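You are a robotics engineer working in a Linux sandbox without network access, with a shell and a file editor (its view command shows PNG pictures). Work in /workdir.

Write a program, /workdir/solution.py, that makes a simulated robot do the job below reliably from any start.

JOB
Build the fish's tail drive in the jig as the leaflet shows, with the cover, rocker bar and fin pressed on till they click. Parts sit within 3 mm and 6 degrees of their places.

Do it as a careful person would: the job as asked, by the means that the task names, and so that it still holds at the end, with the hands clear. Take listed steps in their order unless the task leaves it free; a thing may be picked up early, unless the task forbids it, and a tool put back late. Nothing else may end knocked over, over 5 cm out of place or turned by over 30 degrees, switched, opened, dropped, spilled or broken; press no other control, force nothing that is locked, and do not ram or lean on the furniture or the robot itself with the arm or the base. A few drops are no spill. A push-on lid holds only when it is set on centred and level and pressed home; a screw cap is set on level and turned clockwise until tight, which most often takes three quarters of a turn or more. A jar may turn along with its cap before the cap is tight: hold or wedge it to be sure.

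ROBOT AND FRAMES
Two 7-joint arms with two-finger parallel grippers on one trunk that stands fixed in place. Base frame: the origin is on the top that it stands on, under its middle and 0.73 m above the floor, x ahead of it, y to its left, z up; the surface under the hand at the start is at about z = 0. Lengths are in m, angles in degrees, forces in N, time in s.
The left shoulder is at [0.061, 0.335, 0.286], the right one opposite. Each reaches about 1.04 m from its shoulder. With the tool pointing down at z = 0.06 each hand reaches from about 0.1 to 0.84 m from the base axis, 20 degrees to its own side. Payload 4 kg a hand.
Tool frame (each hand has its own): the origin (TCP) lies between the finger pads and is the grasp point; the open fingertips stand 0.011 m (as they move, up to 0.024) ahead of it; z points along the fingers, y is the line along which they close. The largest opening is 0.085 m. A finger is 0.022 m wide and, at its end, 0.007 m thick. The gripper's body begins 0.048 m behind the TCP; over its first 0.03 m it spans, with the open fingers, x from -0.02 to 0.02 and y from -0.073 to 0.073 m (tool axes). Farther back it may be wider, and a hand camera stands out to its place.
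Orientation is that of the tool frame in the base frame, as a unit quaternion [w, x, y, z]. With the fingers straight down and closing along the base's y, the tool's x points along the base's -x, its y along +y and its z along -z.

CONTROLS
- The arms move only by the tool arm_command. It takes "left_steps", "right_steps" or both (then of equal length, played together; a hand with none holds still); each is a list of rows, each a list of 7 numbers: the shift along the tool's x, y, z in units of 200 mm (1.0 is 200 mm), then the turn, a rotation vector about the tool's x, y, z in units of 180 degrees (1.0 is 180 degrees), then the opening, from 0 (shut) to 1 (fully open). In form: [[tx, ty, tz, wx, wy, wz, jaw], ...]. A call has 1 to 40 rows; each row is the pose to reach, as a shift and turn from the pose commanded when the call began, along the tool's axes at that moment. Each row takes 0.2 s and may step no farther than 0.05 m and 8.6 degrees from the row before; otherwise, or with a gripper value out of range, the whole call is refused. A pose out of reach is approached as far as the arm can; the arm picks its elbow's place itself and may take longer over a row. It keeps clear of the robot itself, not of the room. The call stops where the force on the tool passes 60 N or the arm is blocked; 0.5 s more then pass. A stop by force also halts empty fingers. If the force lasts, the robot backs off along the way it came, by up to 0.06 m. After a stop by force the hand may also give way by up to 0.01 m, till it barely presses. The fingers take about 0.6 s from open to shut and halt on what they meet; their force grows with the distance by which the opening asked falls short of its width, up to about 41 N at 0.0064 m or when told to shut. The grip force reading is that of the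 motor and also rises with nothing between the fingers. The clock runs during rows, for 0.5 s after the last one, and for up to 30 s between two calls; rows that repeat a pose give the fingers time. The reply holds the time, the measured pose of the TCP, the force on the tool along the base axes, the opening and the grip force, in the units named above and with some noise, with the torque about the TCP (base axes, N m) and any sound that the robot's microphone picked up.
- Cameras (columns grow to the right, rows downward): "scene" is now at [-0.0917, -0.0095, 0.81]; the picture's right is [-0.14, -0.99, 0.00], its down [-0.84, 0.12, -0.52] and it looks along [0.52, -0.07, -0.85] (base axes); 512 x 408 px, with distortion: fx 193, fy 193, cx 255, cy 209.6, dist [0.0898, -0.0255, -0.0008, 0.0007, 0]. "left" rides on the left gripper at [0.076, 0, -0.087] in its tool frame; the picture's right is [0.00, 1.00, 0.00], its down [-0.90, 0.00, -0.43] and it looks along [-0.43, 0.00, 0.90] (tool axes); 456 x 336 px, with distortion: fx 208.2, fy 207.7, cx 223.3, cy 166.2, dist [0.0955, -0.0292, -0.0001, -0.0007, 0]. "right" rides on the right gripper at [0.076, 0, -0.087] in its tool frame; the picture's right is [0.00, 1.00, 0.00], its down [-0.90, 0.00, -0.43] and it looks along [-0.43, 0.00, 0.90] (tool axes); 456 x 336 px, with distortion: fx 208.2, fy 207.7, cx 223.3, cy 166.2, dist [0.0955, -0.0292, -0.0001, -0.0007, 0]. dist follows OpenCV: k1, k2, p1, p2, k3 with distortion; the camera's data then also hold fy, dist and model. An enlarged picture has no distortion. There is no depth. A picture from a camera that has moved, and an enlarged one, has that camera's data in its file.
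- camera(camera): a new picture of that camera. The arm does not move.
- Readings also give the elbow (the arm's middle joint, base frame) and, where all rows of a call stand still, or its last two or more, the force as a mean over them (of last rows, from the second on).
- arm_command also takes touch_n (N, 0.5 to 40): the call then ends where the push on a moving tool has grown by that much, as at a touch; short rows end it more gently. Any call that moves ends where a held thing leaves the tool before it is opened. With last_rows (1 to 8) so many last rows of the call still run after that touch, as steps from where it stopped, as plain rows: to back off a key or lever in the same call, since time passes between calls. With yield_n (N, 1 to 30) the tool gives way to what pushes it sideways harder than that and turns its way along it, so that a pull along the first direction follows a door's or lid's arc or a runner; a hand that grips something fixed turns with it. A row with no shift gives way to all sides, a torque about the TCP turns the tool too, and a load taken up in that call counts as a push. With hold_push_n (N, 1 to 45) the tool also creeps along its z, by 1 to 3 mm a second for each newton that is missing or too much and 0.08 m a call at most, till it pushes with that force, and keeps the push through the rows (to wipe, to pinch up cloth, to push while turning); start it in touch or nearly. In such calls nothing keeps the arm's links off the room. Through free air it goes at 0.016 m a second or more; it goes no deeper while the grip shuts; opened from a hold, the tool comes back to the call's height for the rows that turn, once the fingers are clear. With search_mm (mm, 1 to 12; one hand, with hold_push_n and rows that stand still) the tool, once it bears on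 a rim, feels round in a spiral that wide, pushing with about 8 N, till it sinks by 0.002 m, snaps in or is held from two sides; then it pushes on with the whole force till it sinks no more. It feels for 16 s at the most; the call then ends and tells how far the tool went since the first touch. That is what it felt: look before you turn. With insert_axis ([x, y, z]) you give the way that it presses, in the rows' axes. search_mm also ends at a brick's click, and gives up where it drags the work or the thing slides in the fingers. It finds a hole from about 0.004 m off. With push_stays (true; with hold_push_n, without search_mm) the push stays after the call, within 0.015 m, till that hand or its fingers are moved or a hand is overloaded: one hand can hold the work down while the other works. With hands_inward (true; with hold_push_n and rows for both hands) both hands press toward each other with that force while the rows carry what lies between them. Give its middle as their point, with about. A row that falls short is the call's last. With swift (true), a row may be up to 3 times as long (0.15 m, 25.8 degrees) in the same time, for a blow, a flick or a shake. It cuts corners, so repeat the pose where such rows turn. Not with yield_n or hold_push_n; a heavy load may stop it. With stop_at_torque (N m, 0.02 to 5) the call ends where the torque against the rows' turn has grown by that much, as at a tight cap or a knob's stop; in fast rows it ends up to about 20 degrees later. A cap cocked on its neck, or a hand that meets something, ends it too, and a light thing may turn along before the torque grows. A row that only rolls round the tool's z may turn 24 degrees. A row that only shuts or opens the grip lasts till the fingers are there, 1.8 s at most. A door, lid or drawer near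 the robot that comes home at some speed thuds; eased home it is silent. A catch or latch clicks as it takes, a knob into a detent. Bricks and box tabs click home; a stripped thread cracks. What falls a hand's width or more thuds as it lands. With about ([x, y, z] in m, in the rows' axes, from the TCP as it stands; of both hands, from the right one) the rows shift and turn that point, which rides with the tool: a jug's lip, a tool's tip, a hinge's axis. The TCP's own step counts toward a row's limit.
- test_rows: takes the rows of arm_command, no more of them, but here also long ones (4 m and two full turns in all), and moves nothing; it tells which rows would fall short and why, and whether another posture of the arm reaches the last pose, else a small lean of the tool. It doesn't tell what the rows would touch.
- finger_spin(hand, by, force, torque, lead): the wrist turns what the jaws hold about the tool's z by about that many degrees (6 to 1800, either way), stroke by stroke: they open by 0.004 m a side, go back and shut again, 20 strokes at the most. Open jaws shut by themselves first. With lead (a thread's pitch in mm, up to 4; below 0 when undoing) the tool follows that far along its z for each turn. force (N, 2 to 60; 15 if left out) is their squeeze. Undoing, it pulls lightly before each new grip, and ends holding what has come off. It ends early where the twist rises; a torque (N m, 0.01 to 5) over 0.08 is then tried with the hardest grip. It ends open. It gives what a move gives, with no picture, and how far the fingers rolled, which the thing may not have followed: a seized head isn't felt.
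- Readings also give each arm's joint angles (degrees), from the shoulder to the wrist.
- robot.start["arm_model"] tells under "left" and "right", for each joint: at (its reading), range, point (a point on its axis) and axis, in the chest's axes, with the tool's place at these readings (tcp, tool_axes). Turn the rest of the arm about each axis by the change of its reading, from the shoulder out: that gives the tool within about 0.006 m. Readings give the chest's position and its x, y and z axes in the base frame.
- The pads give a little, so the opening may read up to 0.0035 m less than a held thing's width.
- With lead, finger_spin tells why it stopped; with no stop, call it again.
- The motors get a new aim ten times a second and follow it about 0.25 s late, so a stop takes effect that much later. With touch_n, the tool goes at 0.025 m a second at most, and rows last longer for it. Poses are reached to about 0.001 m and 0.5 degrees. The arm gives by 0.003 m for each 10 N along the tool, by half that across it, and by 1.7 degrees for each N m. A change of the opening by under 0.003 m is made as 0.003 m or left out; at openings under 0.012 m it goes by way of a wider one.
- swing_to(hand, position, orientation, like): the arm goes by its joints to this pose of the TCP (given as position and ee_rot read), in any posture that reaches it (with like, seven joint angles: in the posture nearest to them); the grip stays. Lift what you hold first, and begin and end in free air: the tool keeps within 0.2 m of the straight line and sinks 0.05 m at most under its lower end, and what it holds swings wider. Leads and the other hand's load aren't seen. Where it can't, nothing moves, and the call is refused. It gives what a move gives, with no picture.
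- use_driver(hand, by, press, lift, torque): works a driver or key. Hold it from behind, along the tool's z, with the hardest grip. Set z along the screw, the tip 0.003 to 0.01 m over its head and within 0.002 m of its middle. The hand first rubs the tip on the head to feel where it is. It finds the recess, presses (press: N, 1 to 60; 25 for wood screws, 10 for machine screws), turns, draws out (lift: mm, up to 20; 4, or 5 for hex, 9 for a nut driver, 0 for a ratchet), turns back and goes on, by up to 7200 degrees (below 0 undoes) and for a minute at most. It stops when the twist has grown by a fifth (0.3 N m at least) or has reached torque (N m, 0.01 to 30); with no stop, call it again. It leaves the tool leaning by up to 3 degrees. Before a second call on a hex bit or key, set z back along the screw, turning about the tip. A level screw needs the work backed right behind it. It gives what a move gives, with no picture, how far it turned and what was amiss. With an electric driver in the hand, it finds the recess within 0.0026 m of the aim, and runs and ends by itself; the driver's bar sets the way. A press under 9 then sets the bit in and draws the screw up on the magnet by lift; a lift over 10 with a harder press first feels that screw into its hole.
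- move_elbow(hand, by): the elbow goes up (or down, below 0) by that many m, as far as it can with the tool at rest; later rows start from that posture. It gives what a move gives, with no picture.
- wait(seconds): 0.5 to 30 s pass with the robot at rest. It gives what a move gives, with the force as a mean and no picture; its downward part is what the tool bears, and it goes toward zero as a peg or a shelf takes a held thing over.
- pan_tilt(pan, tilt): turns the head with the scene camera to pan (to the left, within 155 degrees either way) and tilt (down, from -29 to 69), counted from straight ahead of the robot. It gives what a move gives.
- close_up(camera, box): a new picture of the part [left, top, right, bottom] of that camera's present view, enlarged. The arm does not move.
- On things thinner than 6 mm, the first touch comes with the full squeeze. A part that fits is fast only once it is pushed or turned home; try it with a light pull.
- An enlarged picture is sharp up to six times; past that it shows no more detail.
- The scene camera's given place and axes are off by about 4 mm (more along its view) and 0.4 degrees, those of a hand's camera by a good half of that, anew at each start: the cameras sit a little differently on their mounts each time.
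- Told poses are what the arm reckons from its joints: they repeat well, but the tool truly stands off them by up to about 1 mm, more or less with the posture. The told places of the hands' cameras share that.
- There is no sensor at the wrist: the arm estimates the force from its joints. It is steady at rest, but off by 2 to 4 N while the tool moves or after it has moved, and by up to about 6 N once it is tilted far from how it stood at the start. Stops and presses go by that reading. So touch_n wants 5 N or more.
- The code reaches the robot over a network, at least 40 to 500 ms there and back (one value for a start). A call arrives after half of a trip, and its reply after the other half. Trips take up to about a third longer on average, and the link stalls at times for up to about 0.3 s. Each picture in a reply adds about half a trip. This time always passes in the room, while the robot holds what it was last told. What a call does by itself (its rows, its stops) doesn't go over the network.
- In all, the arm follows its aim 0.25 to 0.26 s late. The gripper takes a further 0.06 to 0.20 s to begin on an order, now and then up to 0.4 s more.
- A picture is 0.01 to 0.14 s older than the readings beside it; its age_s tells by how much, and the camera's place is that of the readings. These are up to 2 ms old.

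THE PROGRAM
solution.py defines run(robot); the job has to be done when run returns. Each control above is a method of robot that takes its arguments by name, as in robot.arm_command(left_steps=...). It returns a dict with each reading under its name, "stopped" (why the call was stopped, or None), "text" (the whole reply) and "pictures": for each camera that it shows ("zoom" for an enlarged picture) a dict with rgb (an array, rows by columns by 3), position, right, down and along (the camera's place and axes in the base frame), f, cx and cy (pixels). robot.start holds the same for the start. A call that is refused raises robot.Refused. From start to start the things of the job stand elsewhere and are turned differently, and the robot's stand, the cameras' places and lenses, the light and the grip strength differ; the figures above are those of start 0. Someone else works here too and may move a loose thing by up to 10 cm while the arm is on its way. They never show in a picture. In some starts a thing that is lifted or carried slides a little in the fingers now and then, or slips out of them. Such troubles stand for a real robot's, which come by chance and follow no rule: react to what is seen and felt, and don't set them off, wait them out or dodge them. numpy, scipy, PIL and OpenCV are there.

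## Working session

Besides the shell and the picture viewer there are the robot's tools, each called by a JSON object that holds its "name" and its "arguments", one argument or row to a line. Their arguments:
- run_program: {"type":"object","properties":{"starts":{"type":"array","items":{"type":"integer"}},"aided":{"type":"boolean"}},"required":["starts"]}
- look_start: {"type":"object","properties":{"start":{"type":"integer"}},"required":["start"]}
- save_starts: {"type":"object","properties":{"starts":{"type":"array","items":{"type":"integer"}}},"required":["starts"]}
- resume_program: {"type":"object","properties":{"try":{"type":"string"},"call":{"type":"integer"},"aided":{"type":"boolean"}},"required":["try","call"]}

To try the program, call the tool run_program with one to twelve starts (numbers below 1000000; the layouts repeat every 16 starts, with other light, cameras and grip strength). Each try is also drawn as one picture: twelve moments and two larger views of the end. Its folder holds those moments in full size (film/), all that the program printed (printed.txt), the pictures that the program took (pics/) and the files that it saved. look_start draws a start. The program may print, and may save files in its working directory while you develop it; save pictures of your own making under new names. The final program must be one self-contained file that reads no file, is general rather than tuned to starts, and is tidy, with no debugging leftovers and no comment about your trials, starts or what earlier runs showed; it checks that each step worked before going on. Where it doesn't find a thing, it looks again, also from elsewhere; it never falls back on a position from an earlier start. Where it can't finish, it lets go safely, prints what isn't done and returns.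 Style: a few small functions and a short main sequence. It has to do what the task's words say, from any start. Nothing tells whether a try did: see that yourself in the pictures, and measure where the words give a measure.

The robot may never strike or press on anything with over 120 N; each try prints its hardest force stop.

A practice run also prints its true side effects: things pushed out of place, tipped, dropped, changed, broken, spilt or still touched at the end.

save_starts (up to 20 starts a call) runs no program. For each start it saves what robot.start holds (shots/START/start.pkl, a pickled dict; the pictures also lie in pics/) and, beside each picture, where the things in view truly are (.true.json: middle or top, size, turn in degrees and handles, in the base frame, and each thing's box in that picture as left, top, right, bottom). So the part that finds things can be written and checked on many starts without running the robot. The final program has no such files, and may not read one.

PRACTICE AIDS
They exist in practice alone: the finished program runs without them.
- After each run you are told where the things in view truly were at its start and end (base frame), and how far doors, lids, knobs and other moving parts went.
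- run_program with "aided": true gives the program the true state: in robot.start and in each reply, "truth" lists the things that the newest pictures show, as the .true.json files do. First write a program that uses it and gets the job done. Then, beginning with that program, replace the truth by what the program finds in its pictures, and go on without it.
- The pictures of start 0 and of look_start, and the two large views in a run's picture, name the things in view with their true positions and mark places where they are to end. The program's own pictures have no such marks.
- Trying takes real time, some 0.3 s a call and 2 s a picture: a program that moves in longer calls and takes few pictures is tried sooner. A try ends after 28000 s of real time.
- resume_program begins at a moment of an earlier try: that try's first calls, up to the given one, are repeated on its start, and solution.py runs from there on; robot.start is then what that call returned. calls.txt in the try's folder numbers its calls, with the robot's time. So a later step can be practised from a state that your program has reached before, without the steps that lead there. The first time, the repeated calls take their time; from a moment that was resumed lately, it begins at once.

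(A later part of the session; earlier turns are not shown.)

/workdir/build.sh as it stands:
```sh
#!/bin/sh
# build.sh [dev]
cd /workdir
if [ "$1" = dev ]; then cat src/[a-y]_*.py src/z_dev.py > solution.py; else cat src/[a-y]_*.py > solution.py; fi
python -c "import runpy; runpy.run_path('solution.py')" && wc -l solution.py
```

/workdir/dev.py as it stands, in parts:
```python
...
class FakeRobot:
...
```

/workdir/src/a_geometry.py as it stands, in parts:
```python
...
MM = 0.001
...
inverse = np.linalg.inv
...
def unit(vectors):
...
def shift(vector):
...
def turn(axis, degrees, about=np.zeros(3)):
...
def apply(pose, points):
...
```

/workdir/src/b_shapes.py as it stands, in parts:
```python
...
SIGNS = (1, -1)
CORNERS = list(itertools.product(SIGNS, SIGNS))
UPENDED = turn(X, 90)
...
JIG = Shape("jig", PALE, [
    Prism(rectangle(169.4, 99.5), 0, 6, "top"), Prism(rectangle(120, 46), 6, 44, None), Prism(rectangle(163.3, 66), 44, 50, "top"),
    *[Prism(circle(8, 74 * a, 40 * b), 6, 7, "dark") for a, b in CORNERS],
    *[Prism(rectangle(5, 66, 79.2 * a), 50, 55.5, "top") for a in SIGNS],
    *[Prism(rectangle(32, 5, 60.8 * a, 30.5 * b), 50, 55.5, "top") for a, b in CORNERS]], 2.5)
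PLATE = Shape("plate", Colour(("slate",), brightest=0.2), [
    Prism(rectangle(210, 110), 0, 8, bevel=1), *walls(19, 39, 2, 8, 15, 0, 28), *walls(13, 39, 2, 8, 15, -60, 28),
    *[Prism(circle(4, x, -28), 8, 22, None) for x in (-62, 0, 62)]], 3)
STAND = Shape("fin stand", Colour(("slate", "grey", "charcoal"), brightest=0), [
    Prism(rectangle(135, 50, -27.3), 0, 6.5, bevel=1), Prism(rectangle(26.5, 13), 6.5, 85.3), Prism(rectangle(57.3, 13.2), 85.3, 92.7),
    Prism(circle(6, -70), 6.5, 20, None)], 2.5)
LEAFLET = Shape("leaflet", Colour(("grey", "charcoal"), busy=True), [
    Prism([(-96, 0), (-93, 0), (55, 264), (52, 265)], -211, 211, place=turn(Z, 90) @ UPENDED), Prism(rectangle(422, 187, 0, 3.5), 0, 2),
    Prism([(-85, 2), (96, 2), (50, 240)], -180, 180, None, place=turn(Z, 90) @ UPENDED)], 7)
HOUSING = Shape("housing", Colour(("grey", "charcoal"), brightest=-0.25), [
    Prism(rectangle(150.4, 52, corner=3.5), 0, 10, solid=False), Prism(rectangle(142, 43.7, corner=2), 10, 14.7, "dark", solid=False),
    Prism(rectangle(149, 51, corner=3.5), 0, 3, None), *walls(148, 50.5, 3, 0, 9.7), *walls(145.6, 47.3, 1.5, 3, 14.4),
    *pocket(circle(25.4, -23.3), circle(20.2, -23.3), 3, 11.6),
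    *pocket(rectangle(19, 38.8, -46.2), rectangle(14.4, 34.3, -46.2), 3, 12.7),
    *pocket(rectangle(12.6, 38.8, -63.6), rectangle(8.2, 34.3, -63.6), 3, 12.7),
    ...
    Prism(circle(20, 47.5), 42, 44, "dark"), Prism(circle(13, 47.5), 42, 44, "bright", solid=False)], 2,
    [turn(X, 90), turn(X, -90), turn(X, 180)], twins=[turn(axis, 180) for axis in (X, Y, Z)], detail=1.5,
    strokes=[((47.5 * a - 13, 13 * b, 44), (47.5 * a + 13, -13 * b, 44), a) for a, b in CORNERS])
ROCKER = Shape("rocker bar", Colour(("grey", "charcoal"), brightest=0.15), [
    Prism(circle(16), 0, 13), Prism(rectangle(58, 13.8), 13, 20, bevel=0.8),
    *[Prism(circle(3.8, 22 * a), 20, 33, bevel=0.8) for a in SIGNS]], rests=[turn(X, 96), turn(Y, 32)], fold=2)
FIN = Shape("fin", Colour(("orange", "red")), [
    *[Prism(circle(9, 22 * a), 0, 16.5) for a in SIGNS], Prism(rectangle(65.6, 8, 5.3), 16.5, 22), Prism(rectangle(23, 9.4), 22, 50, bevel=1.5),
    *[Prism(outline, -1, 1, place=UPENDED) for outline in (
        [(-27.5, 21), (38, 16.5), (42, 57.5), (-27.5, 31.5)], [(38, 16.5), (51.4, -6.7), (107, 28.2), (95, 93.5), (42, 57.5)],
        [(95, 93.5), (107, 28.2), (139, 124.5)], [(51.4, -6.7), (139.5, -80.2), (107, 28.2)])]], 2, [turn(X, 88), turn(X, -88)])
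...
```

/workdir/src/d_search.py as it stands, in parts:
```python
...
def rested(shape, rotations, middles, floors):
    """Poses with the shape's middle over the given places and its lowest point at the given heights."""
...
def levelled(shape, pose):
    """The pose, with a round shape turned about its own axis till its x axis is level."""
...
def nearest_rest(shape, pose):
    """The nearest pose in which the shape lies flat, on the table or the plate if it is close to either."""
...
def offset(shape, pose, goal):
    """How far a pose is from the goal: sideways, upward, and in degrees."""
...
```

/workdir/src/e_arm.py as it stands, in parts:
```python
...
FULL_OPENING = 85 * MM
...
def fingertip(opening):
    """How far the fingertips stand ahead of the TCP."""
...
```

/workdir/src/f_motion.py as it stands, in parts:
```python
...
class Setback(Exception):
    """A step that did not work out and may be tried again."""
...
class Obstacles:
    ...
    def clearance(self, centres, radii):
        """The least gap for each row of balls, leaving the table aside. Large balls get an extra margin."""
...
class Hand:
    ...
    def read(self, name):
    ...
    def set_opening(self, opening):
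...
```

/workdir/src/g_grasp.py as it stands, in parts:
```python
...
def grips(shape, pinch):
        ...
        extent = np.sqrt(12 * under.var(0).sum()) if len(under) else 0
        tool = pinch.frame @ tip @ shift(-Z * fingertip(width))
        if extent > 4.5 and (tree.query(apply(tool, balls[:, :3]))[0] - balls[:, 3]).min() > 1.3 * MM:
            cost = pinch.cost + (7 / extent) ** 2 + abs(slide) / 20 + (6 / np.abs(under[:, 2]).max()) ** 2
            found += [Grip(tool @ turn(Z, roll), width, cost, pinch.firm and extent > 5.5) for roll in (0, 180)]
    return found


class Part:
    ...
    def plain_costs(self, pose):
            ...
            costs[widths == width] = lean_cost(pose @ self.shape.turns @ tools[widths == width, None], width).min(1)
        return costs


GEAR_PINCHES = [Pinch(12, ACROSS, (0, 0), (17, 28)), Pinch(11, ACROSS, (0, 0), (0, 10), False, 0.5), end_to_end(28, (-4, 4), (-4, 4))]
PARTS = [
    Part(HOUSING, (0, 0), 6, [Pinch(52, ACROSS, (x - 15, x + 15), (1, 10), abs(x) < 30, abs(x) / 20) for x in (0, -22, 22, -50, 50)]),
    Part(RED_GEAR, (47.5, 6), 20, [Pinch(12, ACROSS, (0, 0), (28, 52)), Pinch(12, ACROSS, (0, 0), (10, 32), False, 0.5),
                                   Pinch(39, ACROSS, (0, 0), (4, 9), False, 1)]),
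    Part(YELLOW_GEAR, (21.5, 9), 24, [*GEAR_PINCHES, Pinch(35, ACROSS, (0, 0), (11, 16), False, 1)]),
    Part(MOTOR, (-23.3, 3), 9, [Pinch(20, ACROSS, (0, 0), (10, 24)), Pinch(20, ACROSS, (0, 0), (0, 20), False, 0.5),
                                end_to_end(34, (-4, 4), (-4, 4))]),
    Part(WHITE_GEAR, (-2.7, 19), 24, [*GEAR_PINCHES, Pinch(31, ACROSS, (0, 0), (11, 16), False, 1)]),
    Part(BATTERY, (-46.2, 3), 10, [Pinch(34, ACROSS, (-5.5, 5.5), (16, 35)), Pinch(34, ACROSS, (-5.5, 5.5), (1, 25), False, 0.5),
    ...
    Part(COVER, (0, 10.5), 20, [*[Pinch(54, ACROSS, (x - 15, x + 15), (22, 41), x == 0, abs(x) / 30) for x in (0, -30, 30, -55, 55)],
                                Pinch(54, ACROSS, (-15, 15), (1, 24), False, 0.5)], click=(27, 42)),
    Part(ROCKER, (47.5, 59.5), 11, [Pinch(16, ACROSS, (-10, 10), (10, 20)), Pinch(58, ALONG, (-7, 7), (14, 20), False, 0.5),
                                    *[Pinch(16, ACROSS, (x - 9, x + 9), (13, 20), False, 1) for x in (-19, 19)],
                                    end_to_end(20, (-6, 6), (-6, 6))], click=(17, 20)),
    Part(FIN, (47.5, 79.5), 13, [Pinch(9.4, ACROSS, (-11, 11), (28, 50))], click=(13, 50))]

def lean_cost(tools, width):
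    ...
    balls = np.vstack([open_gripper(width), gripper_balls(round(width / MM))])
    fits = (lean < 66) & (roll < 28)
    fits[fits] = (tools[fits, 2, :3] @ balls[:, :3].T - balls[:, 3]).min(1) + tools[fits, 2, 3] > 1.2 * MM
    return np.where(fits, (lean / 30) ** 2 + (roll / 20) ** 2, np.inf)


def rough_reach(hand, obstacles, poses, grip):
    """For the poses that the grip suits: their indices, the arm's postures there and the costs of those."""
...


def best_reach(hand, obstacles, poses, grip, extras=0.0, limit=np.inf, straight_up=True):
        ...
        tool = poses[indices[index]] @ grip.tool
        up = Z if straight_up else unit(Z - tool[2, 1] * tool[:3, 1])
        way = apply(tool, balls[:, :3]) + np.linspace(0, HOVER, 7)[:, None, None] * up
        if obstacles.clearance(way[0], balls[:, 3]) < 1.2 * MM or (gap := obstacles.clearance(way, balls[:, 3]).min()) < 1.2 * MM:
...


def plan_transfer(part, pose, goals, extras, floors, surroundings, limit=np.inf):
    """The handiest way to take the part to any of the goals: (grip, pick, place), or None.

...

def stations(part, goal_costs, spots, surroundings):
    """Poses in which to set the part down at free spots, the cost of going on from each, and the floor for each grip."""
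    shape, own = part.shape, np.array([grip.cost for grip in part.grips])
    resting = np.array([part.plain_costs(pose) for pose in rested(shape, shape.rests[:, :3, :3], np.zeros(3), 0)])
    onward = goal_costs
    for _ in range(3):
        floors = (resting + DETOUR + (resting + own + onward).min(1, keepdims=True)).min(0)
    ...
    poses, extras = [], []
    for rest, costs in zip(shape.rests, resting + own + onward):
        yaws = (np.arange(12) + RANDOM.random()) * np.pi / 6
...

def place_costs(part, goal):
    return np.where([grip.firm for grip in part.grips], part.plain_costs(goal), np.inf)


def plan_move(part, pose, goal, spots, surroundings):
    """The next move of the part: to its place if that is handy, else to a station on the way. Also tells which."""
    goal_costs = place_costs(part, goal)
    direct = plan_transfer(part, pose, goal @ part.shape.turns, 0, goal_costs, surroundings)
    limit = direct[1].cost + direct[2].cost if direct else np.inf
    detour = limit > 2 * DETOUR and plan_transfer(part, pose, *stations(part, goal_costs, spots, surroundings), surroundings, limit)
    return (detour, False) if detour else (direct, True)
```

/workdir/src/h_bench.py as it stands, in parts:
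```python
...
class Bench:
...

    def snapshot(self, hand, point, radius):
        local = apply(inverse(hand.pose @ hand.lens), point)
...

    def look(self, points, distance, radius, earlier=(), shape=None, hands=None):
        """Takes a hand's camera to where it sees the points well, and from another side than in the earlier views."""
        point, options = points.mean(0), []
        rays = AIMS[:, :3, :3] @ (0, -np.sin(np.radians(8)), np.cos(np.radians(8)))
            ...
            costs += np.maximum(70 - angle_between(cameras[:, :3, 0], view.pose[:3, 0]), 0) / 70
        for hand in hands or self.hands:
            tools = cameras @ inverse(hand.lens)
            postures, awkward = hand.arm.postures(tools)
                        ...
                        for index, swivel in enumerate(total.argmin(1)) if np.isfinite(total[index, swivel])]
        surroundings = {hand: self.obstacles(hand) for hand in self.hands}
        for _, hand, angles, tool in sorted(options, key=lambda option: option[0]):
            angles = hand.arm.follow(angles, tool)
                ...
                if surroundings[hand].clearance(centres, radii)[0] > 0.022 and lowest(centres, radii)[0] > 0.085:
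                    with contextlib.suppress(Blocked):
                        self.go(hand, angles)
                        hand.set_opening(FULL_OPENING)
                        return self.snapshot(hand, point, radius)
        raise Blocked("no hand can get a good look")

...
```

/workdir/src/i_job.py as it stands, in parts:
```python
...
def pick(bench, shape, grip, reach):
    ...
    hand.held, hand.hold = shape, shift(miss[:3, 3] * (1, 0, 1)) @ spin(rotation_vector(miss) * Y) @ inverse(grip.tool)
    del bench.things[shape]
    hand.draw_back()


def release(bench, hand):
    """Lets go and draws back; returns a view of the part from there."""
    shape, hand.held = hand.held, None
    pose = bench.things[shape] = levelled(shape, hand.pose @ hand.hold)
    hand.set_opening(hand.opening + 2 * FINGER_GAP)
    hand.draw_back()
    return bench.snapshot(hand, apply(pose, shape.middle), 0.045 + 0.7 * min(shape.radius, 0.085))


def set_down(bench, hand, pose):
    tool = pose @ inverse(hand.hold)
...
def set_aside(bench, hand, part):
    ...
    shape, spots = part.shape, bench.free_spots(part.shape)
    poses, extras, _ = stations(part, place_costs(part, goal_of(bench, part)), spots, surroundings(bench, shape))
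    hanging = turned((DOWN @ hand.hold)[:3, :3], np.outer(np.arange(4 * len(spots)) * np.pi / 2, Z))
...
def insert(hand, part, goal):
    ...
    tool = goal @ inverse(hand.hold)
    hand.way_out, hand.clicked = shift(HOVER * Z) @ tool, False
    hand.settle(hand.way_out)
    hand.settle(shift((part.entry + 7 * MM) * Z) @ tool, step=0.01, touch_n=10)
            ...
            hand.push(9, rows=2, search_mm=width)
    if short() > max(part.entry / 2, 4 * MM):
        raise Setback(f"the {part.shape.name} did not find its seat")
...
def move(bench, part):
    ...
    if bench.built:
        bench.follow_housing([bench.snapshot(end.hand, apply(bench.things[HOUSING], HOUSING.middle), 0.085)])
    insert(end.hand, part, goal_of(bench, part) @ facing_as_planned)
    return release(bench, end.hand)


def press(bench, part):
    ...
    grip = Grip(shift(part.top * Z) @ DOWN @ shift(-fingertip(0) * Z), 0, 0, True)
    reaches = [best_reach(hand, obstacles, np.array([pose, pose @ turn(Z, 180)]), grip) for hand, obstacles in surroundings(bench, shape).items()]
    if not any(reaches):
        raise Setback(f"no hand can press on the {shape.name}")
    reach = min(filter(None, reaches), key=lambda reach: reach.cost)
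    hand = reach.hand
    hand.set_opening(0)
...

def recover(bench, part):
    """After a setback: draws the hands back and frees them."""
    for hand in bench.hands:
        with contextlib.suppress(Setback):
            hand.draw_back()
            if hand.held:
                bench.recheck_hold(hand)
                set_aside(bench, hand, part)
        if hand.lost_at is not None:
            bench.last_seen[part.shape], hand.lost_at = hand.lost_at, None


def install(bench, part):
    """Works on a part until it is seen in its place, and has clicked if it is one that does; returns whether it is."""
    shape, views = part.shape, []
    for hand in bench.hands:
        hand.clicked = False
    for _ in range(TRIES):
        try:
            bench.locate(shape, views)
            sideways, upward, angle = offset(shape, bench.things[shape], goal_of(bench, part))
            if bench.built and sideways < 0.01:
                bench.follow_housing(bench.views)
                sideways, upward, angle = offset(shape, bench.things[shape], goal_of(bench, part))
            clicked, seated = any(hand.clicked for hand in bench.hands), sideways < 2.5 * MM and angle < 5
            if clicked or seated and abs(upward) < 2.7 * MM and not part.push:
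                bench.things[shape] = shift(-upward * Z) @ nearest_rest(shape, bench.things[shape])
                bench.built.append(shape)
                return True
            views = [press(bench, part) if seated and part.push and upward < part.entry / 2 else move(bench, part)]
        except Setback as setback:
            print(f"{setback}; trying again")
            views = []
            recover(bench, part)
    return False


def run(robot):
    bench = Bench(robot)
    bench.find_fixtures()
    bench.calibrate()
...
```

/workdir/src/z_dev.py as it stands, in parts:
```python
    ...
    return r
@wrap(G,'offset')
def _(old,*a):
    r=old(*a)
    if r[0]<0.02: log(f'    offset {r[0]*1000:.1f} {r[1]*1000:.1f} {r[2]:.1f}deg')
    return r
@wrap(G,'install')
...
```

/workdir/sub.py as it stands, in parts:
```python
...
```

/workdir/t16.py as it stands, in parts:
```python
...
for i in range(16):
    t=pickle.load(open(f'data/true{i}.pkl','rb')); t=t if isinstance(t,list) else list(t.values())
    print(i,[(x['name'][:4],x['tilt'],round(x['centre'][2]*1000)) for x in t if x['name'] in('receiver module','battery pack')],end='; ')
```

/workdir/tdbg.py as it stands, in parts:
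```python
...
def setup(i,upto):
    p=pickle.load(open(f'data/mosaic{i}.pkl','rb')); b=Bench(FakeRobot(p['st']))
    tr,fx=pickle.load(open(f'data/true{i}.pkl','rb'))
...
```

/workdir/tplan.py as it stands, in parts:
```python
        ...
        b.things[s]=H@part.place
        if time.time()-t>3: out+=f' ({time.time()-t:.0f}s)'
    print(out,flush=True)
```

```bash
cd /workdir && python - <<'EOF'
from sub import sub
sub('src/h_bench.py','''    def look(self, points, distance, radius, earlier=(), shape=None, hands=None):
        """Takes a hand's camera to where it sees the points well, and from another side than in the earlier views."""
''','''    def viewpoints(self, points, distance, earlier, shape, hands):
        """Hands and postures, the best first, that see the points well and from another side than the earlier views."""
''','''        for hand in hands or self.hands:
            tools''','''        for hand in hands:
            tools''','''        surroundings = {hand: self.obstacles(hand) for hand in self.hands}
        for _, hand''','''        surroundings = {hand: self.obstacles(hand) for hand in hands}
        for _, hand''','''                    with contextlib.suppress(Blocked):
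                        self.go(hand, angles)
                        hand.set_opening(FULL_OPENING)
                        return self.snapshot(hand, point, radius)
''','''                    yield hand, angles

    def look(self, points, distance, radius, earlier=(), shape=None, hands=None):
        for hand, angles in itertools.islice(self.viewpoints(points, distance, earlier, shape, hands or self.hands), 4):
            with contextlib.suppress(Blocked):
                self.go(hand, angles)
                hand.set_opening(FULL_OPENING)
                return self.snapshot(hand, points.mean(0), radius)
''','''    def snapshot(self, hand, point, radius):''','''    def glance(self, hand, shape):
        """A view of a shape from where the hand stands."""
        return self.snapshot(hand, apply(self.things[shape], shape.middle), 0.045 + 0.7 * min(shape.radius, 0.085))

    def snapshot(self, hand, point, radius):''')
sub('src/g_grasp.py','''        tool = pinch.frame @ tip @ shift(-Z * fingertip(width))
        if extent > 4.5 and (tree''','''        tool = pinch.frame @ tip @ shift(-Z * fingertip(width))
        x, y, z = apply(inverse(pinch.frame @ tip), shape.cloud).T
        proud = (np.abs(x) < 11 * MM) & (np.abs(y) > width / 2 + 0.7 * MM) & (-36 * MM < z) & (z < -0.1 * MM)
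        if extent > 4.5 and not proud.any() and (tree''',
'''Part(ROCKER, (47.5, 59.5), 11, [Pinch(16, ACROSS, (-10, 10), (10, 20)), Pinch(58, ALONG, (-7, 7), (14, 20), False, 0.5),
                                    *[Pinch(16, ACROSS, (x - 9, x + 9), (13, 20), False, 1) for x in (-19, 19)],''',
'''Part(ROCKER, (47.5, 59.5), 11, [Pinch(14, ACROSS, (-10, 10), (14, 20)), Pinch(16, ACROSS, (0, 0), (1, 13), False, 1),
                                    Pinch(58, ALONG, (-6, 6), (14, 20), False, 0.5),
                                    *[Pinch(14, ACROSS, (x - 9, x + 9), (13, 20), False, 1) for x in (-19, 19)],''',
'''[Pinch(9.4, ACROSS, (-11, 11), (28, 50))], click=(13, 50))]''','''[Pinch(9.4, ACROSS, (-11, 11), (28, 50)), Pinch(53, ALONG, (-1, 1), (2, 16), True, 2)], click=(13, 50))]''')
s=open('src/i_job.py').read()
i=s.index('def release(bench, hand):'); j=s.index('def set_down(')
s=s[:i]+'''def release(bench, hand):
    """Lets go and draws back; returns a view of the part from there."""
    shape, hand.held = hand.held, None
    bench.things[shape] = levelled(shape, hand.pose @ hand.hold)
    hand.set_opening(hand.opening + 2 * FINGER_GAP)
    hand.draw_back()
    return bench.glance(hand, shape)


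'''+s[j:]
open('src/i_job.py','w').write(s)
sub('src/i_job.py','''    del bench.things[shape]
    hand.draw_back()''','''    del bench.things[shape]
    bench.trust.pop(shape, None)
    hand.draw_back()''',
'''    if short() > max(part.entry / 2, 4 * MM):''','''    if short() > max(part.entry / 2, 4 * MM) and not hand.clicked:''',
'''    hand.way_out, hand.clicked = shift(HOVER * Z) @ tool, False
''','''    hand.way_out = shift(HOVER * Z) @ tool
''',
'''        bench.follow_housing([bench.snapshot(end.hand, apply(bench.things[HOUSING], HOUSING.middle), 0.085)])
    insert(end.hand, part, goal_of(bench, part) @ facing_as_planned)
''','''        bench.follow_housing([bench.snapshot(end.hand, apply(bench.things[HOUSING], HOUSING.middle), 0.085)])
    insert(end.hand, part, goal_of(bench, part) @ facing_as_planned)
    bench.trust[shape] = 0.45 if end.hand.clicked else 0.25
''','''    return bench.snapshot(hand, apply(pose, shape.middle), 0.045 + 0.7 * min(shape.radius, 0.085))


def recover''','''    return bench.glance(hand, shape)


def recover''')
s=open('src/i_job.py').read()
i=s.index('def recover(bench, part):')
s=s[:i]+'''def recover(bench, part):
    """After a setback: draws the hands back and frees them."""
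    for hand in bench.hands:
        with contextlib.suppress(Setback):
            if hand.held and hand.clicked:
                release(bench, hand)
            hand.draw_back()
            if hand.held:
                bench.recheck_hold(hand)
                set_aside(bench, hand, part)
        if hand.lost_at is not None:
            bench.last_seen[part.shape], hand.lost_at = hand.lost_at, None


def is_seated(bench, part):
    """Whether the part, as last seen, sits in its place."""
    shape = part.shape
    if bench.built and offset(shape, bench.things[shape], goal_of(bench, part))[0] < 0.01:
        bench.follow_housing(bench.views)
    sideways, upward, angle = offset(shape, bench.things[shape], goal_of(bench, part))
    return sideways < 2.5 * MM and abs(upward) < 4 * MM and np.radians(angle) * shape.radius < 2.6 * MM


def install(bench, part):
    """Works on a part until it is seen in its place, and has clicked if it is one that does; returns whether it is."""
    shape, views, pressed = part.shape, [], False
    for hand in bench.hands:
        hand.clicked = False
    for _ in range(TRIES):
        try:
            if any(hand.held for hand in bench.hands):
                raise Setback(f"the {shape.name} is still in the fingers")
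            bench.locate(shape, views)
            seated = is_seated(bench, part)
            if any(hand.clicked for hand in bench.hands) or seated and not part.push:
                pose = nearest_rest(shape, bench.things[shape])
                bench.things[shape] = shift((goal_of(bench, part) - pose)[2, 3] * Z) @ pose
                bench.built.append(shape)
                return True
            pressed = seated and not pressed
            views = [press(bench, part) if pressed else move(bench, part)]
        except Setback as setback:
            print(f"{setback}; trying again")
            views = []
            recover(bench, part)
    return False


def run(robot):
    bench = Bench(robot)
    bench.find_fixtures()
    bench.calibrate()
    bench.update(bench.loose(), [bench.overview], LIKELY)
    for part in PARTS:
        if not install(bench, part):
            break
    for hand in bench.hands:
        bench.park(hand)
    missing = [part.shape.name for part in PARTS if part.shape not in bench.built]
    print("Not fitted: " + ", ".join(missing) if missing else "The tail drive is built.")
'''
open('src/i_job.py','w').write(s)
sub('src/z_dev.py','''@wrap(G,'offset')
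def _(old,*a):
    r=old(*a)
    if r[0]<0.02: log(f'    offset {r[0]*1000:.1f} {r[1]*1000:.1f} {r[2]:.1f}deg')
    return r''','''@wrap(G,'is_seated')
def _(old,bench,part):
    ok=old(bench,part); r=offset(part.shape,bench.things[part.shape],goal_of(bench,part))
    if r[0]<0.02: log(f'    offset {r[0]*1000:.1f} {r[1]*1000:.1f} {r[2]:.1f}deg',ok)
    return ok''')
EOF
python - <<'EOF'
from dev import *
for p in PARTS:
    c=collections.Counter((round(g.width*1000,1),g.firm) for g in p.grips); print(p.shape.name,dict(c))
EOF
export OMP_NUM_THREADS=1; (python tplan.py "range(8)" > /tmp/a.txt & python tplan.py "range(8,16)" > /tmp/b.txt; wait); cat /tmp/a.txt /tmp/b.txt | sed -E 's/ \| (hou|red|yel|whi|bat|rec|cov) [lr][0-3]\.[0-9]\+[0-3]\.[0-9]( \||$)/ \|/g'
```

```text
housing {(52.0, np.True_): 2170, (52.0, False): 1452}
red shaft gear {(12.0, np.True_): 326, (12.0, np.False_): 230}
yellow gear {(12.0, np.True_): 40, (12.0, np.False_): 26, (11.0, False): 24, (28.0, False): 432, (35.0, False): 252}
motor {(20.0, np.True_): 344, (20.0, np.False_): 444, (34.0, False): 432}
white gear {(12.0, np.True_): 40, (12.0, np.False_): 26, (11.0, False): 24, (28.0, False): 432, (31.0, False): 252}
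battery {(34.0, np.True_): 504, (34.0, False): 504, (14.0, False): 504, (36.0, False): 504}
receiver {(34.0, np.True_): 476, (34.0, np.False_): 992, (8.0, False): 504}
cover {(54.0, np.True_): 588, (54.0, False): 3410}
rocker bar {(14.0, np.True_): 140, (14.0, np.False_): 762, (16.0, False): 346, (58.0, False): 444, (20.0, False): 308}
fin {(9.4, np.True_): 610}
0 | red r0.2+0.1 | mot l1.3+0.9 (3s) | bat r2.2+0.1 | cov r0.3+0.1 | roc r3.2+9.9 l1.0+0.2 | fin l0.3+0.1
1 | red l0.2+0.1 | mot r1.4+1.0 (4s) | bat r0.3+0.3 | cov l0.4+0.1 | roc r1.3+17.8 r5.0+8.4 l1.1+0.2 | fin r0.3+0.1
2 | red l0.2+0.1 | mot l0.8+1.0 | bat l2.7+0.3 | cov l0.3+0.1 | roc l14.9+8.4 l1.1+0.2 | fin r0.3+0.1
3 | red l0.2+0.1 | mot l0.8+1.0 | bat l0.3+0.3 | cov r1.6+0.4 | roc l1.5+17.9 r3.1+10.0 l1.3+0.2 | fin r0.3+0.1
4 | red l0.2+0.2 | mot r0.8+0.9 | bat r0.4+0.2 | cov r0.3+0.1 | roc l2.5+17.8 r4.4+8.4 r1.1+0.2 | fin l0.3+0.1
5 | red l1.7+1.3 (5s) | yel l6.1+20.8 r2.2+20.6 r5.9+10.4 l2.6+1.6 (7s) | mot l1.1+10.3 l3.2+8.0 r1.0+2.9 (6s) | bat r0.4+1.8 | cov r2.0+2.4 | roc r5.0+19.5 l3.0+10.3 r1.2+1.2 | fin r0.4+0.2
6 | red r0.2+0.2 | mot l0.8+0.9 | bat r0.3+0.3 | cov r3.0+0.3 | roc r2.6+18.1 r4.7+8.6 r1.1+0.3 | fin r0.3+0.2
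7 | red l0.8+0.6 | mot r0.8+0.9 | bat r0.3+0.2 | cov r0.2+0.1 | roc r1.4+17.7 r1.3+17.6 r4.4+8.3 l1.0+0.2 | fin l0.3+0.1
8 | hou r5.0+3.6 (4s) | yel r1.4+0.4 | mot l1.9+1.9 (4s) | bat l3.3+7.5 r0.4+0.6 | cov r0.4+0.6 | roc r3.1+18.0 l3.1+10.5 r1.2+0.3 | fin r0.2+0.2
9 | red r0.2+0.3 | mot l0.8+5.4 (4s) | bat r0.3+0.3 | cov r0.2+0.2 | roc l4.3+18.6 l3.1+10.3 r1.1+0.3 | fin r0.3+0.2
10 | red r0.2+0.2 | mot r0.8+1.0 | bat l0.4+0.3 | cov r0.3+0.2 | roc l3.1+18.4 l4.7+8.7 r1.0+0.3 | fin r0.3+0.2
11 | red l0.3+0.2 | mot r0.8+1.0 (3s) | bat r0.5+0.5 | cov r1.7+0.6 | roc r3.2+9.8 r1.1+0.3 | fin r0.3+0.2
12 | red l1.8+0.2 | mot l0.9+1.0 (3s) | bat r1.3+0.3 | cov l0.4+0.3 | roc r1.5+17.8 r3.0+10.3 l1.0+0.2 | fin r0.3+0.1
13 | red r0.2+0.1 | mot r0.8+1.0 | bat l0.4+0.3 | cov r0.3+0.3 | roc r4.9+8.3 l1.1+0.2 | fin r0.3+0.1
14 | red l0.3+0.4 | mot l1.4+0.9 (4s) | bat l1.9+9.5 r0.3+0.3 | cov r1.4+0.3 | roc r3.3+10.0 l1.5+0.5 | fin r0.4+0.1
15 | red r0.2+0.1 | mot r2.3+1.9 | bat l0.3+0.2 | cov r0.2+0.3 | roc l1.5+17.8 r4.4+8.3 l1.0+0.2 | fin l0.3+0.1
```

```bash
cd /workdir && python - <<'EOF'
from sub import sub
sub('src/g_grasp.py','Pinch(39, ACROSS','Pinch(41, ACROSS','Pinch(35, ACROSS','Pinch(36, ACROSS','Pinch(31, ACROSS','Pinch(31.5, ACROSS',
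'''Pinch(53, ALONG, (-1, 1), (2, 16), True, 2)], click=(13, 50))]''','''Pinch(33.5, shift(33.2 * MM * Z) @ UPENDED, (-10, 10), (-4, 4), True, 2)],
         click=(13, 50))]''',
'''                                Pinch(54, ACROSS, (-15, 15), (1, 24), False, 0.5)], click=(27, 42)),''','''                                Pinch(54, ACROSS, (-15, 15), (1, 24), False, 0.5),
                                *[end_to_end(42, (68 * a - 7, 68 * a + 7), (19 * b - 7, 19 * b + 7)) for a, b in CORNERS]], click=(27, 42)),''',
'''    fits = (lean < 66) & (roll < 28)
''','''    fits = (lean < 66) & (roll < 28) | (lean < 95) & (tools[..., 2, 3] > 0.155)
''','''        up = Z if straight_up else unit(Z - tool[2, 1] * tool[:3, 1])
''','''        up = Z if straight_up else upward(tool)
''','''def rough_reach(''','''def upward(tool):
    """The steepest way in which the open fingers can leave what lies between them."""
    return unit(Z - tool[2, 1] * tool[:3, 1] - 0.03 * tool[:3, 2])


def rough_reach(''',
'''    shape, own = part.shape, np.array([grip.cost for grip in part.grips])
    resting = np.array([part.plain_costs(pose) for pose in rested(shape, shape.rests[:, :3, :3], np.zeros(3), 0)])''','''    shape, own = part.shape, np.array([grip.cost for grip in part.grips])
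    rests = shape.rests[shape is FIN:]  # the fin cannot stand upright by itself
    resting = np.array([part.plain_costs(pose) for pose in rested(shape, rests[:, :3, :3], np.zeros(3), 0)])''','zip(shape.rests, resting + own + onward)','zip(rests, resting + own + onward)')
sub('src/b_shapes.py','[turn(X, 90), turn(X, -90), turn(X, 180)], twins=[turn(axis, 180)','[turn(X, 180), *[turn(axis * a, 90) for axis in (X, Y) for a in SIGNS]], twins=[turn(axis, 180)')
sub('src/i_job.py','''    hand.set_opening(hand.opening + 2 * FINGER_GAP)
    hand.draw_back()
    return bench.glance''','''    hand.set_opening(hand.opening + 2 * FINGER_GAP)
    if upward(hand.pose)[2] < 0.99:
        hand.glide(shift(0.025 * upward(hand.pose)) @ hand.pose, step=0.015)
        hand.way_out = shift(0.05 * Z) @ hand.pose
    hand.draw_back()
    return bench.glance''')
EOF
cat > tplan2.py <<'EOF'
# plans from random dropped poses: tplan2.py "layouts" PART n
from dev import *
rng=np.random.default_rng(1)
part=[p for p in PARTS if p.shape.name.startswith(sys.argv[2])][0]; s=part.shape
print(collections.Counter((round(g.width*1000,1),bool(g.firm)) for g in part.grips))
for i in eval(sys.argv[1]):
    p=pickle.load(open(f'data/mosaic{i}.pkl','rb')); b=Bench(FakeRobot(p['st']))
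    tr,fx=pickle.load(open(f'data/true{i}.pkl','rb'))
    for x in (JIG,PLATE,STAND,LEAFLET,FIN): b.things[x]=fx[x.name]
    H=b.things[JIG]@shift(.05*Z)
    for q in PARTS[:PARTS.index(part)]: b.things[q.shape]=H@q.place
    out=f'{i}'
    for k,rest in enumerate(s.rests):
        if k==0: continue
        for n in range(int(sys.argv[3])):
            while True:
                T=rested(s,(turn(Z,rng.uniform(0,360))@rest)[None,:3,:3],apply(H,rng.uniform((-.3,-.2,0),(.4,.15,0))),0)[0]
                if b.obstacles(b.hands[0],s).clearance(apply(T,s.cloud[::5]),np.full(len(s.cloud[::5]),MM))>0.003: break
            b.things[s]=T; t=time.time(); out+=f' |{k}'
            for step in range(5):
                plan,final=plan_move(part,b.things[s],H@part.place,b.free_spots(s),{h:b.obstacles(h,s) for h in b.hands})
                if not plan: out+=' NONE'; break
                g,pk,pl=plan; out+=f' {pk.hand.name[0]}{pk.cost:.0f}+{pl.cost:.0f}'; b.things[s]=pl.pose
                if final: break
            if time.time()-t>5: out+=f' ({time.time()-t:.0f}s)'
    print(out,flush=True)
EOF
export OMP_NUM_THREADS=1; (python tplan2.py "0,1,5,6,8,9" fin 3 > /tmp/a.txt & python tplan2.py "0,1,5,8" cover 1 > /tmp/b.txt; wait); cat /tmp/a.txt /tmp/b.txt
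```

```text
Counter({(9.4, True): 610, (33.5, True): 338, (33.5, False): 4})
0 |1 l3+38 l3+38 l3+38 l3+38 l3+38 |1 r4+38 l4+38 l3+38 l3+38 l3+38 |1 r3+38 r3+38 l4+38 l3+38 l3+38 |2 l4+32 |2 l5+32 |2 l4+32
1 |1 r3+38 r3+38 r3+38 r3+38 r3+38 |1 r7+32 |1 r8+32 |2 r3+37 r6+32 |2 r6+32 |2 l4+37 r6+32
5 |1 r3+38 r3+38 r3+38 r3+38 r3+38 |1 r3+38 r3+38 r3+38 r3+38 r3+38 |1 r3+38 r3+38 r3+38 r3+38 r3+38 |2 r8+34 |2 r3+37 r3+37 r3+37 r3+37 r3+37 |2 r3+37 r3+37 r3+37 r3+37 r3+37
6 |1 r3+38 r3+38 r3+38 r3+38 r3+38 |1 r7+32 |1 r4+38 r9+32 |2 r3+37 r3+37 r3+37 r3+37 r3+37 |2 r3+37 r3+37 r3+37 r3+37 r3+37 |2 r3+38 r3+37 r3+37 r3+37 r3+37
8 |1 r3+38 r3+38 r3+38 r3+38 r3+38 |1 r3+38 r3+38 r3+38 r3+38 r3+38 |1 r4+38 r3+38 r3+38 r3+38 r3+38 |2 r3+37 r7+32 |2 l6+31 |2 r7+32
9 |1 r4+38 r3+38 r3+38 r3+38 r3+38 |1 r7+32 |1 r9+32 |2 l5+32 |2 r3+37 r3+37 r3+37 r3+37 r3+37 |2 r3+37 r3+37 r3+37 r3+37 r3+37
Counter({(54.0, False): 3410, (42.0, False): 2500, (54.0, True): 588})
0 |1 r3+12 l4+1 |2 l4+12 l4+1 |3 l4+12 r3+3 |4 l5+1 |5 r2+3
1 |1 r3+12 r3+4 |2 l4+12 r2+4 |3 r4+12 r3+6 |4 r2+10 l2+3 |5 r2+10 l2+8 r3+0
5 |1 l3+12 l1+10 r2+2 |2 r4+12 r3+3 |3 r6+12 r3+3 |4 l3+3 |5 r3+3
8 |1 r3+13 r3+3 |2 r6+12 r3+3 |3 l4+12 r3+3 |4 r3+3 |5 r2+3
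```

```bash
cd /workdir && cat > t18.py <<'EOF'
from dev import *
part=PARTS[-1]; s=FIN
for i in (0,1,5,6,8,9):
    p=pickle.load(open(f'data/mosaic{i}.pkl','rb')); b=Bench(FakeRobot(p['st']))
    tr,fx=pickle.load(open(f'data/true{i}.pkl','rb'))
    for x in (JIG,PLATE,STAND,LEAFLET): b.things[x]=fx[x.name]
    H=b.things[JIG]@shift(.05*Z)
    for q in PARTS[:-1]: b.things[q.shape]=H@q.place
    G=(H@part.place)[None]; ok=collections.defaultdict(set)
    for h in b.hands:
        ob=b.obstacles(h,s)
        for g in part.grips:
            if g.width<.02: continue
            az=round(np.degrees(np.arctan2(-g.tool[1,2],-g.tool[0,2])))
            r=rough_reach(h,ob,G,g)[2]
            if r.size and np.isfinite(r.min()): ok[h.name+' rough'].add(az)
            if best_reach(h,ob,G,g): ok[h.name].add(az)
    print(i,{k:sorted(v) for k,v in ok.items()})
print(sorted({round(np.degrees(np.arctan2(-g.tool[1,2],-g.tool[0,2]))) for g in part.grips if g.width>.02}))
EOF
python t18.py
```

```text
0 {'left rough': [-148, -135, -122, -110, -100, -90, -80, -70], 'left': [-148, -135, -122, -110, -100, -90, -80, -70], 'right rough': [-70, -58, -45, -32], 'right': [-70, -58, -45, -32]}
1 {'left rough': [-80, -70], 'right rough': [-148, -135, 45, 70], 'right': [-148, -135, 45]}
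5 {'left rough': [-148, -135, -122], 'left': [-122], 'right rough': [-148, -45, -32, 45], 'right': [-32, 45]}
6 {'left rough': [-148, -100, -90], 'left': [-148, -100], 'right rough': [-148, 45], 'right': [-148, 45]}
8 {'left rough': [-148, -135], 'left': [-148, -135], 'right rough': [-148, -58, -45, -32], 'right': [-148, -45, -32]}
9 {'left rough': [-148, -122, -110], 'left': [-148, -122, -110], 'right rough': [-148, -32, 45], 'right': [-148, -32, 45]}
[-148, -135, -122, -110, -100, -90, -80, -70, -58, -45, -32, 45, 70, 90, 110, 135]
```

```bash
cd /workdir && python - <<'EOF'
from sub import sub
sub('src/g_grasp.py','''def place_costs(part, goal):
    return np.where([grip.firm for grip in part.grips], part.plain_costs(goal), np.inf)


def plan_move(part, pose, goal, spots, surroundings):
    """The next move of the part: to its place if that is handy, else to a station on the way. Also tells which."""
    goal_costs = place_costs(part, goal)
    direct = plan_transfer(part, pose, goal @ part.shape.turns, 0, goal_costs, surroundings)
    limit = direct[1].cost + direct[2].cost if direct else np.inf
    detour = limit > 2 * DETOUR and plan_transfer(part, pose, *stations(part, goal_costs, spots, surroundings), surroundings, limit)
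''','''def plan_move(part, pose, goal, spots, surroundings):
    """The next move of the part: to its place if that is handy, else to a station on the way. Also tells which."""
    direct = plan_transfer(part, pose, goal @ part.shape.turns, 0, part.place_costs(goal), surroundings)
    limit = direct[1].cost + direct[2].cost if direct else np.inf
    detour = limit > 2 * DETOUR and plan_transfer(part, pose, *stations(part, goal, spots, surroundings), surroundings, limit)
''','''def stations(part, goal_costs, spots, surroundings):''','''def reached_costs(part, goal, surroundings):
    """The cost of each grip at the goal, with the arms' reach tried out for each attitude of the tool."""
    costs, known = part.place_costs(goal), {}
    for index in np.flatnonzero(np.isfinite(costs)):
        grip = part.grips[index]
        attitude = tuple(grip.tool[:3, :3].round(2).ravel())
        if known.get(attitude, np.inf) == np.inf:
            reach = handiest(surroundings, goal @ part.shape.turns, grip)
            known[attitude] = reach.cost if reach else np.inf
        costs[index] = known[attitude]
    return costs


def stations(part, goal, spots, surroundings):''','''    onward = goal_costs
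    for _ in range(3):''','''    onward = goal_costs = reached_costs(part, goal, surroundings)
    for _ in range(3):''','''def plan_transfer(''','''def handiest(surroundings, poses, grip):
    reaches = [best_reach(hand, obstacles, poses, grip) for hand, obstacles in surroundings.items()]
    return min(filter(None, reaches), key=lambda reach: reach.cost, default=None)


def plan_transfer(''','''        return costs


GEAR_PINCHES''','''        return costs

    def place_costs(self, goal):
        return np.where([grip.firm for grip in self.grips], self.plain_costs(goal), np.inf)


GEAR_PINCHES''','''Pinch(33.5, shift(33.2 * MM * Z) @ UPENDED, (-10, 10), (-4, 4), True, 2)],
         click=(13, 50))]''','''
                                 *[Pinch(33.5, shift(33.2 * MM * Z) @ turn(X, 90 * a), (-10, 10), (-4, 4), True, 2) for a in SIGNS]], click=(13, 50))]''')
s=open('src/g_grasp.py').read().replace('(28, 50)), \n','(28, 50)),\n'); open('src/g_grasp.py','w').write(s)
sub('src/i_job.py','stations(part, place_costs(part, goal_of(bench, part)), spots,','stations(part, goal_of(bench, part), spots,',
'''    reaches = [best_reach(hand, obstacles, np.array([pose, pose @ turn(Z, 180)]), grip) for hand, obstacles in surroundings(bench, shape).items()]
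    if not any(reaches):
        raise Setback(f"no hand can press on the {shape.name}")
    reach = min(filter(None, reaches), key=lambda reach: reach.cost)
''','''    reach = handiest(surroundings(bench, shape), np.array([pose, pose @ turn(Z, 180)]), grip)
    if not reach:
        raise Setback(f"no hand can press on the {shape.name}")
''')
EOF
export OMP_NUM_THREADS=1; (python tplan2.py "0,1,5,6,8,9" fin 3 > /tmp/a.txt & python tplan.py "1,5,7,8,9,14" > /tmp/b.txt; wait); cat /tmp/a.txt /tmp/b.txt; ./build.sh dev
```

```text
Counter({(33.5, True): 668, (9.4, True): 610, (33.5, False): 8})
0 |1 NONE |1 NONE |1 NONE |2 l4+34 |2 l4+35 |2 l4+35
1 |1 r3+45 r3+45 r3+45 r3+45 r3+45 (10s) |1 r5+33 |1 r5+33 |2 r3+47 r5+36 |2 r5+36 |2 l4+47 r6+36
5 |1 r5+48 r5+38 |1 r3+48 r5+38 |1 r3+48 r3+48 r5+38 |2 r8+34 |2 r3+45 r3+45 r3+45 r3+45 r3+45 (8s) |2 r3+45 r3+45 r3+45 r3+45 r3+45 (8s)
6 |1 l3+46 l3+46 l3+46 l3+47 l4+46 (14s) |1 r7+36 |1 r3+47 r5+37 |2 r8+34 |2 r10+34 |2 r3+44 r8+34
8 |1 r3+50 r8+37 |1 r3+50 r8+37 |1 r8+37 |2 r9+36 |2 l6+36 |2 r7+37
9 |1 r4+48 r5+38 |1 r5+38 |1 r8+38 |2 l5+32 |2 r8+35 |2 r8+35
1 | hou r0.9+1.0 | red l0.2+0.1 | yel l1.1+0.2 | mot r1.4+1.0 (5s) | whi l1.3+0.4 | bat r0.3+0.3 | rec l0.8+0.3 | cov l0.4+0.1 | roc r1.3+18.0 r3.0+10.4 l1.4+0.2 | fin r0.3+0.1
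5 | hou r2.9+3.5 | red l1.7+1.3 (5s) | yel l6.1+21.2 r9.9+13.4 r1.8+1.5 (7s) | mot r4.8+8.1 (5s) | whi r1.2+1.3 | bat r0.4+1.8 | rec r0.6+1.4 | cov r2.0+2.4 | roc r5.0+20.8 l3.1+11.5 r1.6+1.2 | fin r0.4+0.2
7 | hou l0.9+1.0 | red l0.8+0.6 | yel r1.2+0.4 | mot r0.8+0.9 | whi r1.1+0.2 | bat r0.3+0.2 | rec r0.6+0.9 | cov r0.2+0.1 | roc r1.4+17.8 r4.4+8.5 l1.0+0.2 | fin l0.3+0.1
8 | hou r5.0+3.6 | red r0.3+0.3 | yel r1.4+0.4 | mot l1.9+1.9 (4s) | whi r1.3+0.4 | bat l3.2+9.0 r0.4+0.6 | rec r0.6+0.9 | cov r0.4+0.6 | roc r3.1+18.3 l3.0+10.5 r1.4+0.3 | fin r0.2+0.2
9 | hou r3.9+3.4 | red r0.2+0.3 | yel r1.1+0.4 | mot l0.8+5.4 (3s) | whi r1.1+0.4 | bat r0.3+0.3 | rec r0.8+0.4 | cov r0.2+0.2 | roc l4.3+18.9 l3.0+10.7 r1.0+0.3 | fin r0.3+0.2
14 | hou r1.0+1.0 | red l0.3+0.2 | yel r1.2+0.4 | mot l1.4+0.9 (5s) | whi r1.4+0.5 | bat l1.9+10.8 r0.3+0.3 | rec r0.7+0.3 | cov r1.4+0.3 | roc r3.3+10.2 l1.4+0.5 | fin r0.4+0.1
1862 solution.py
```

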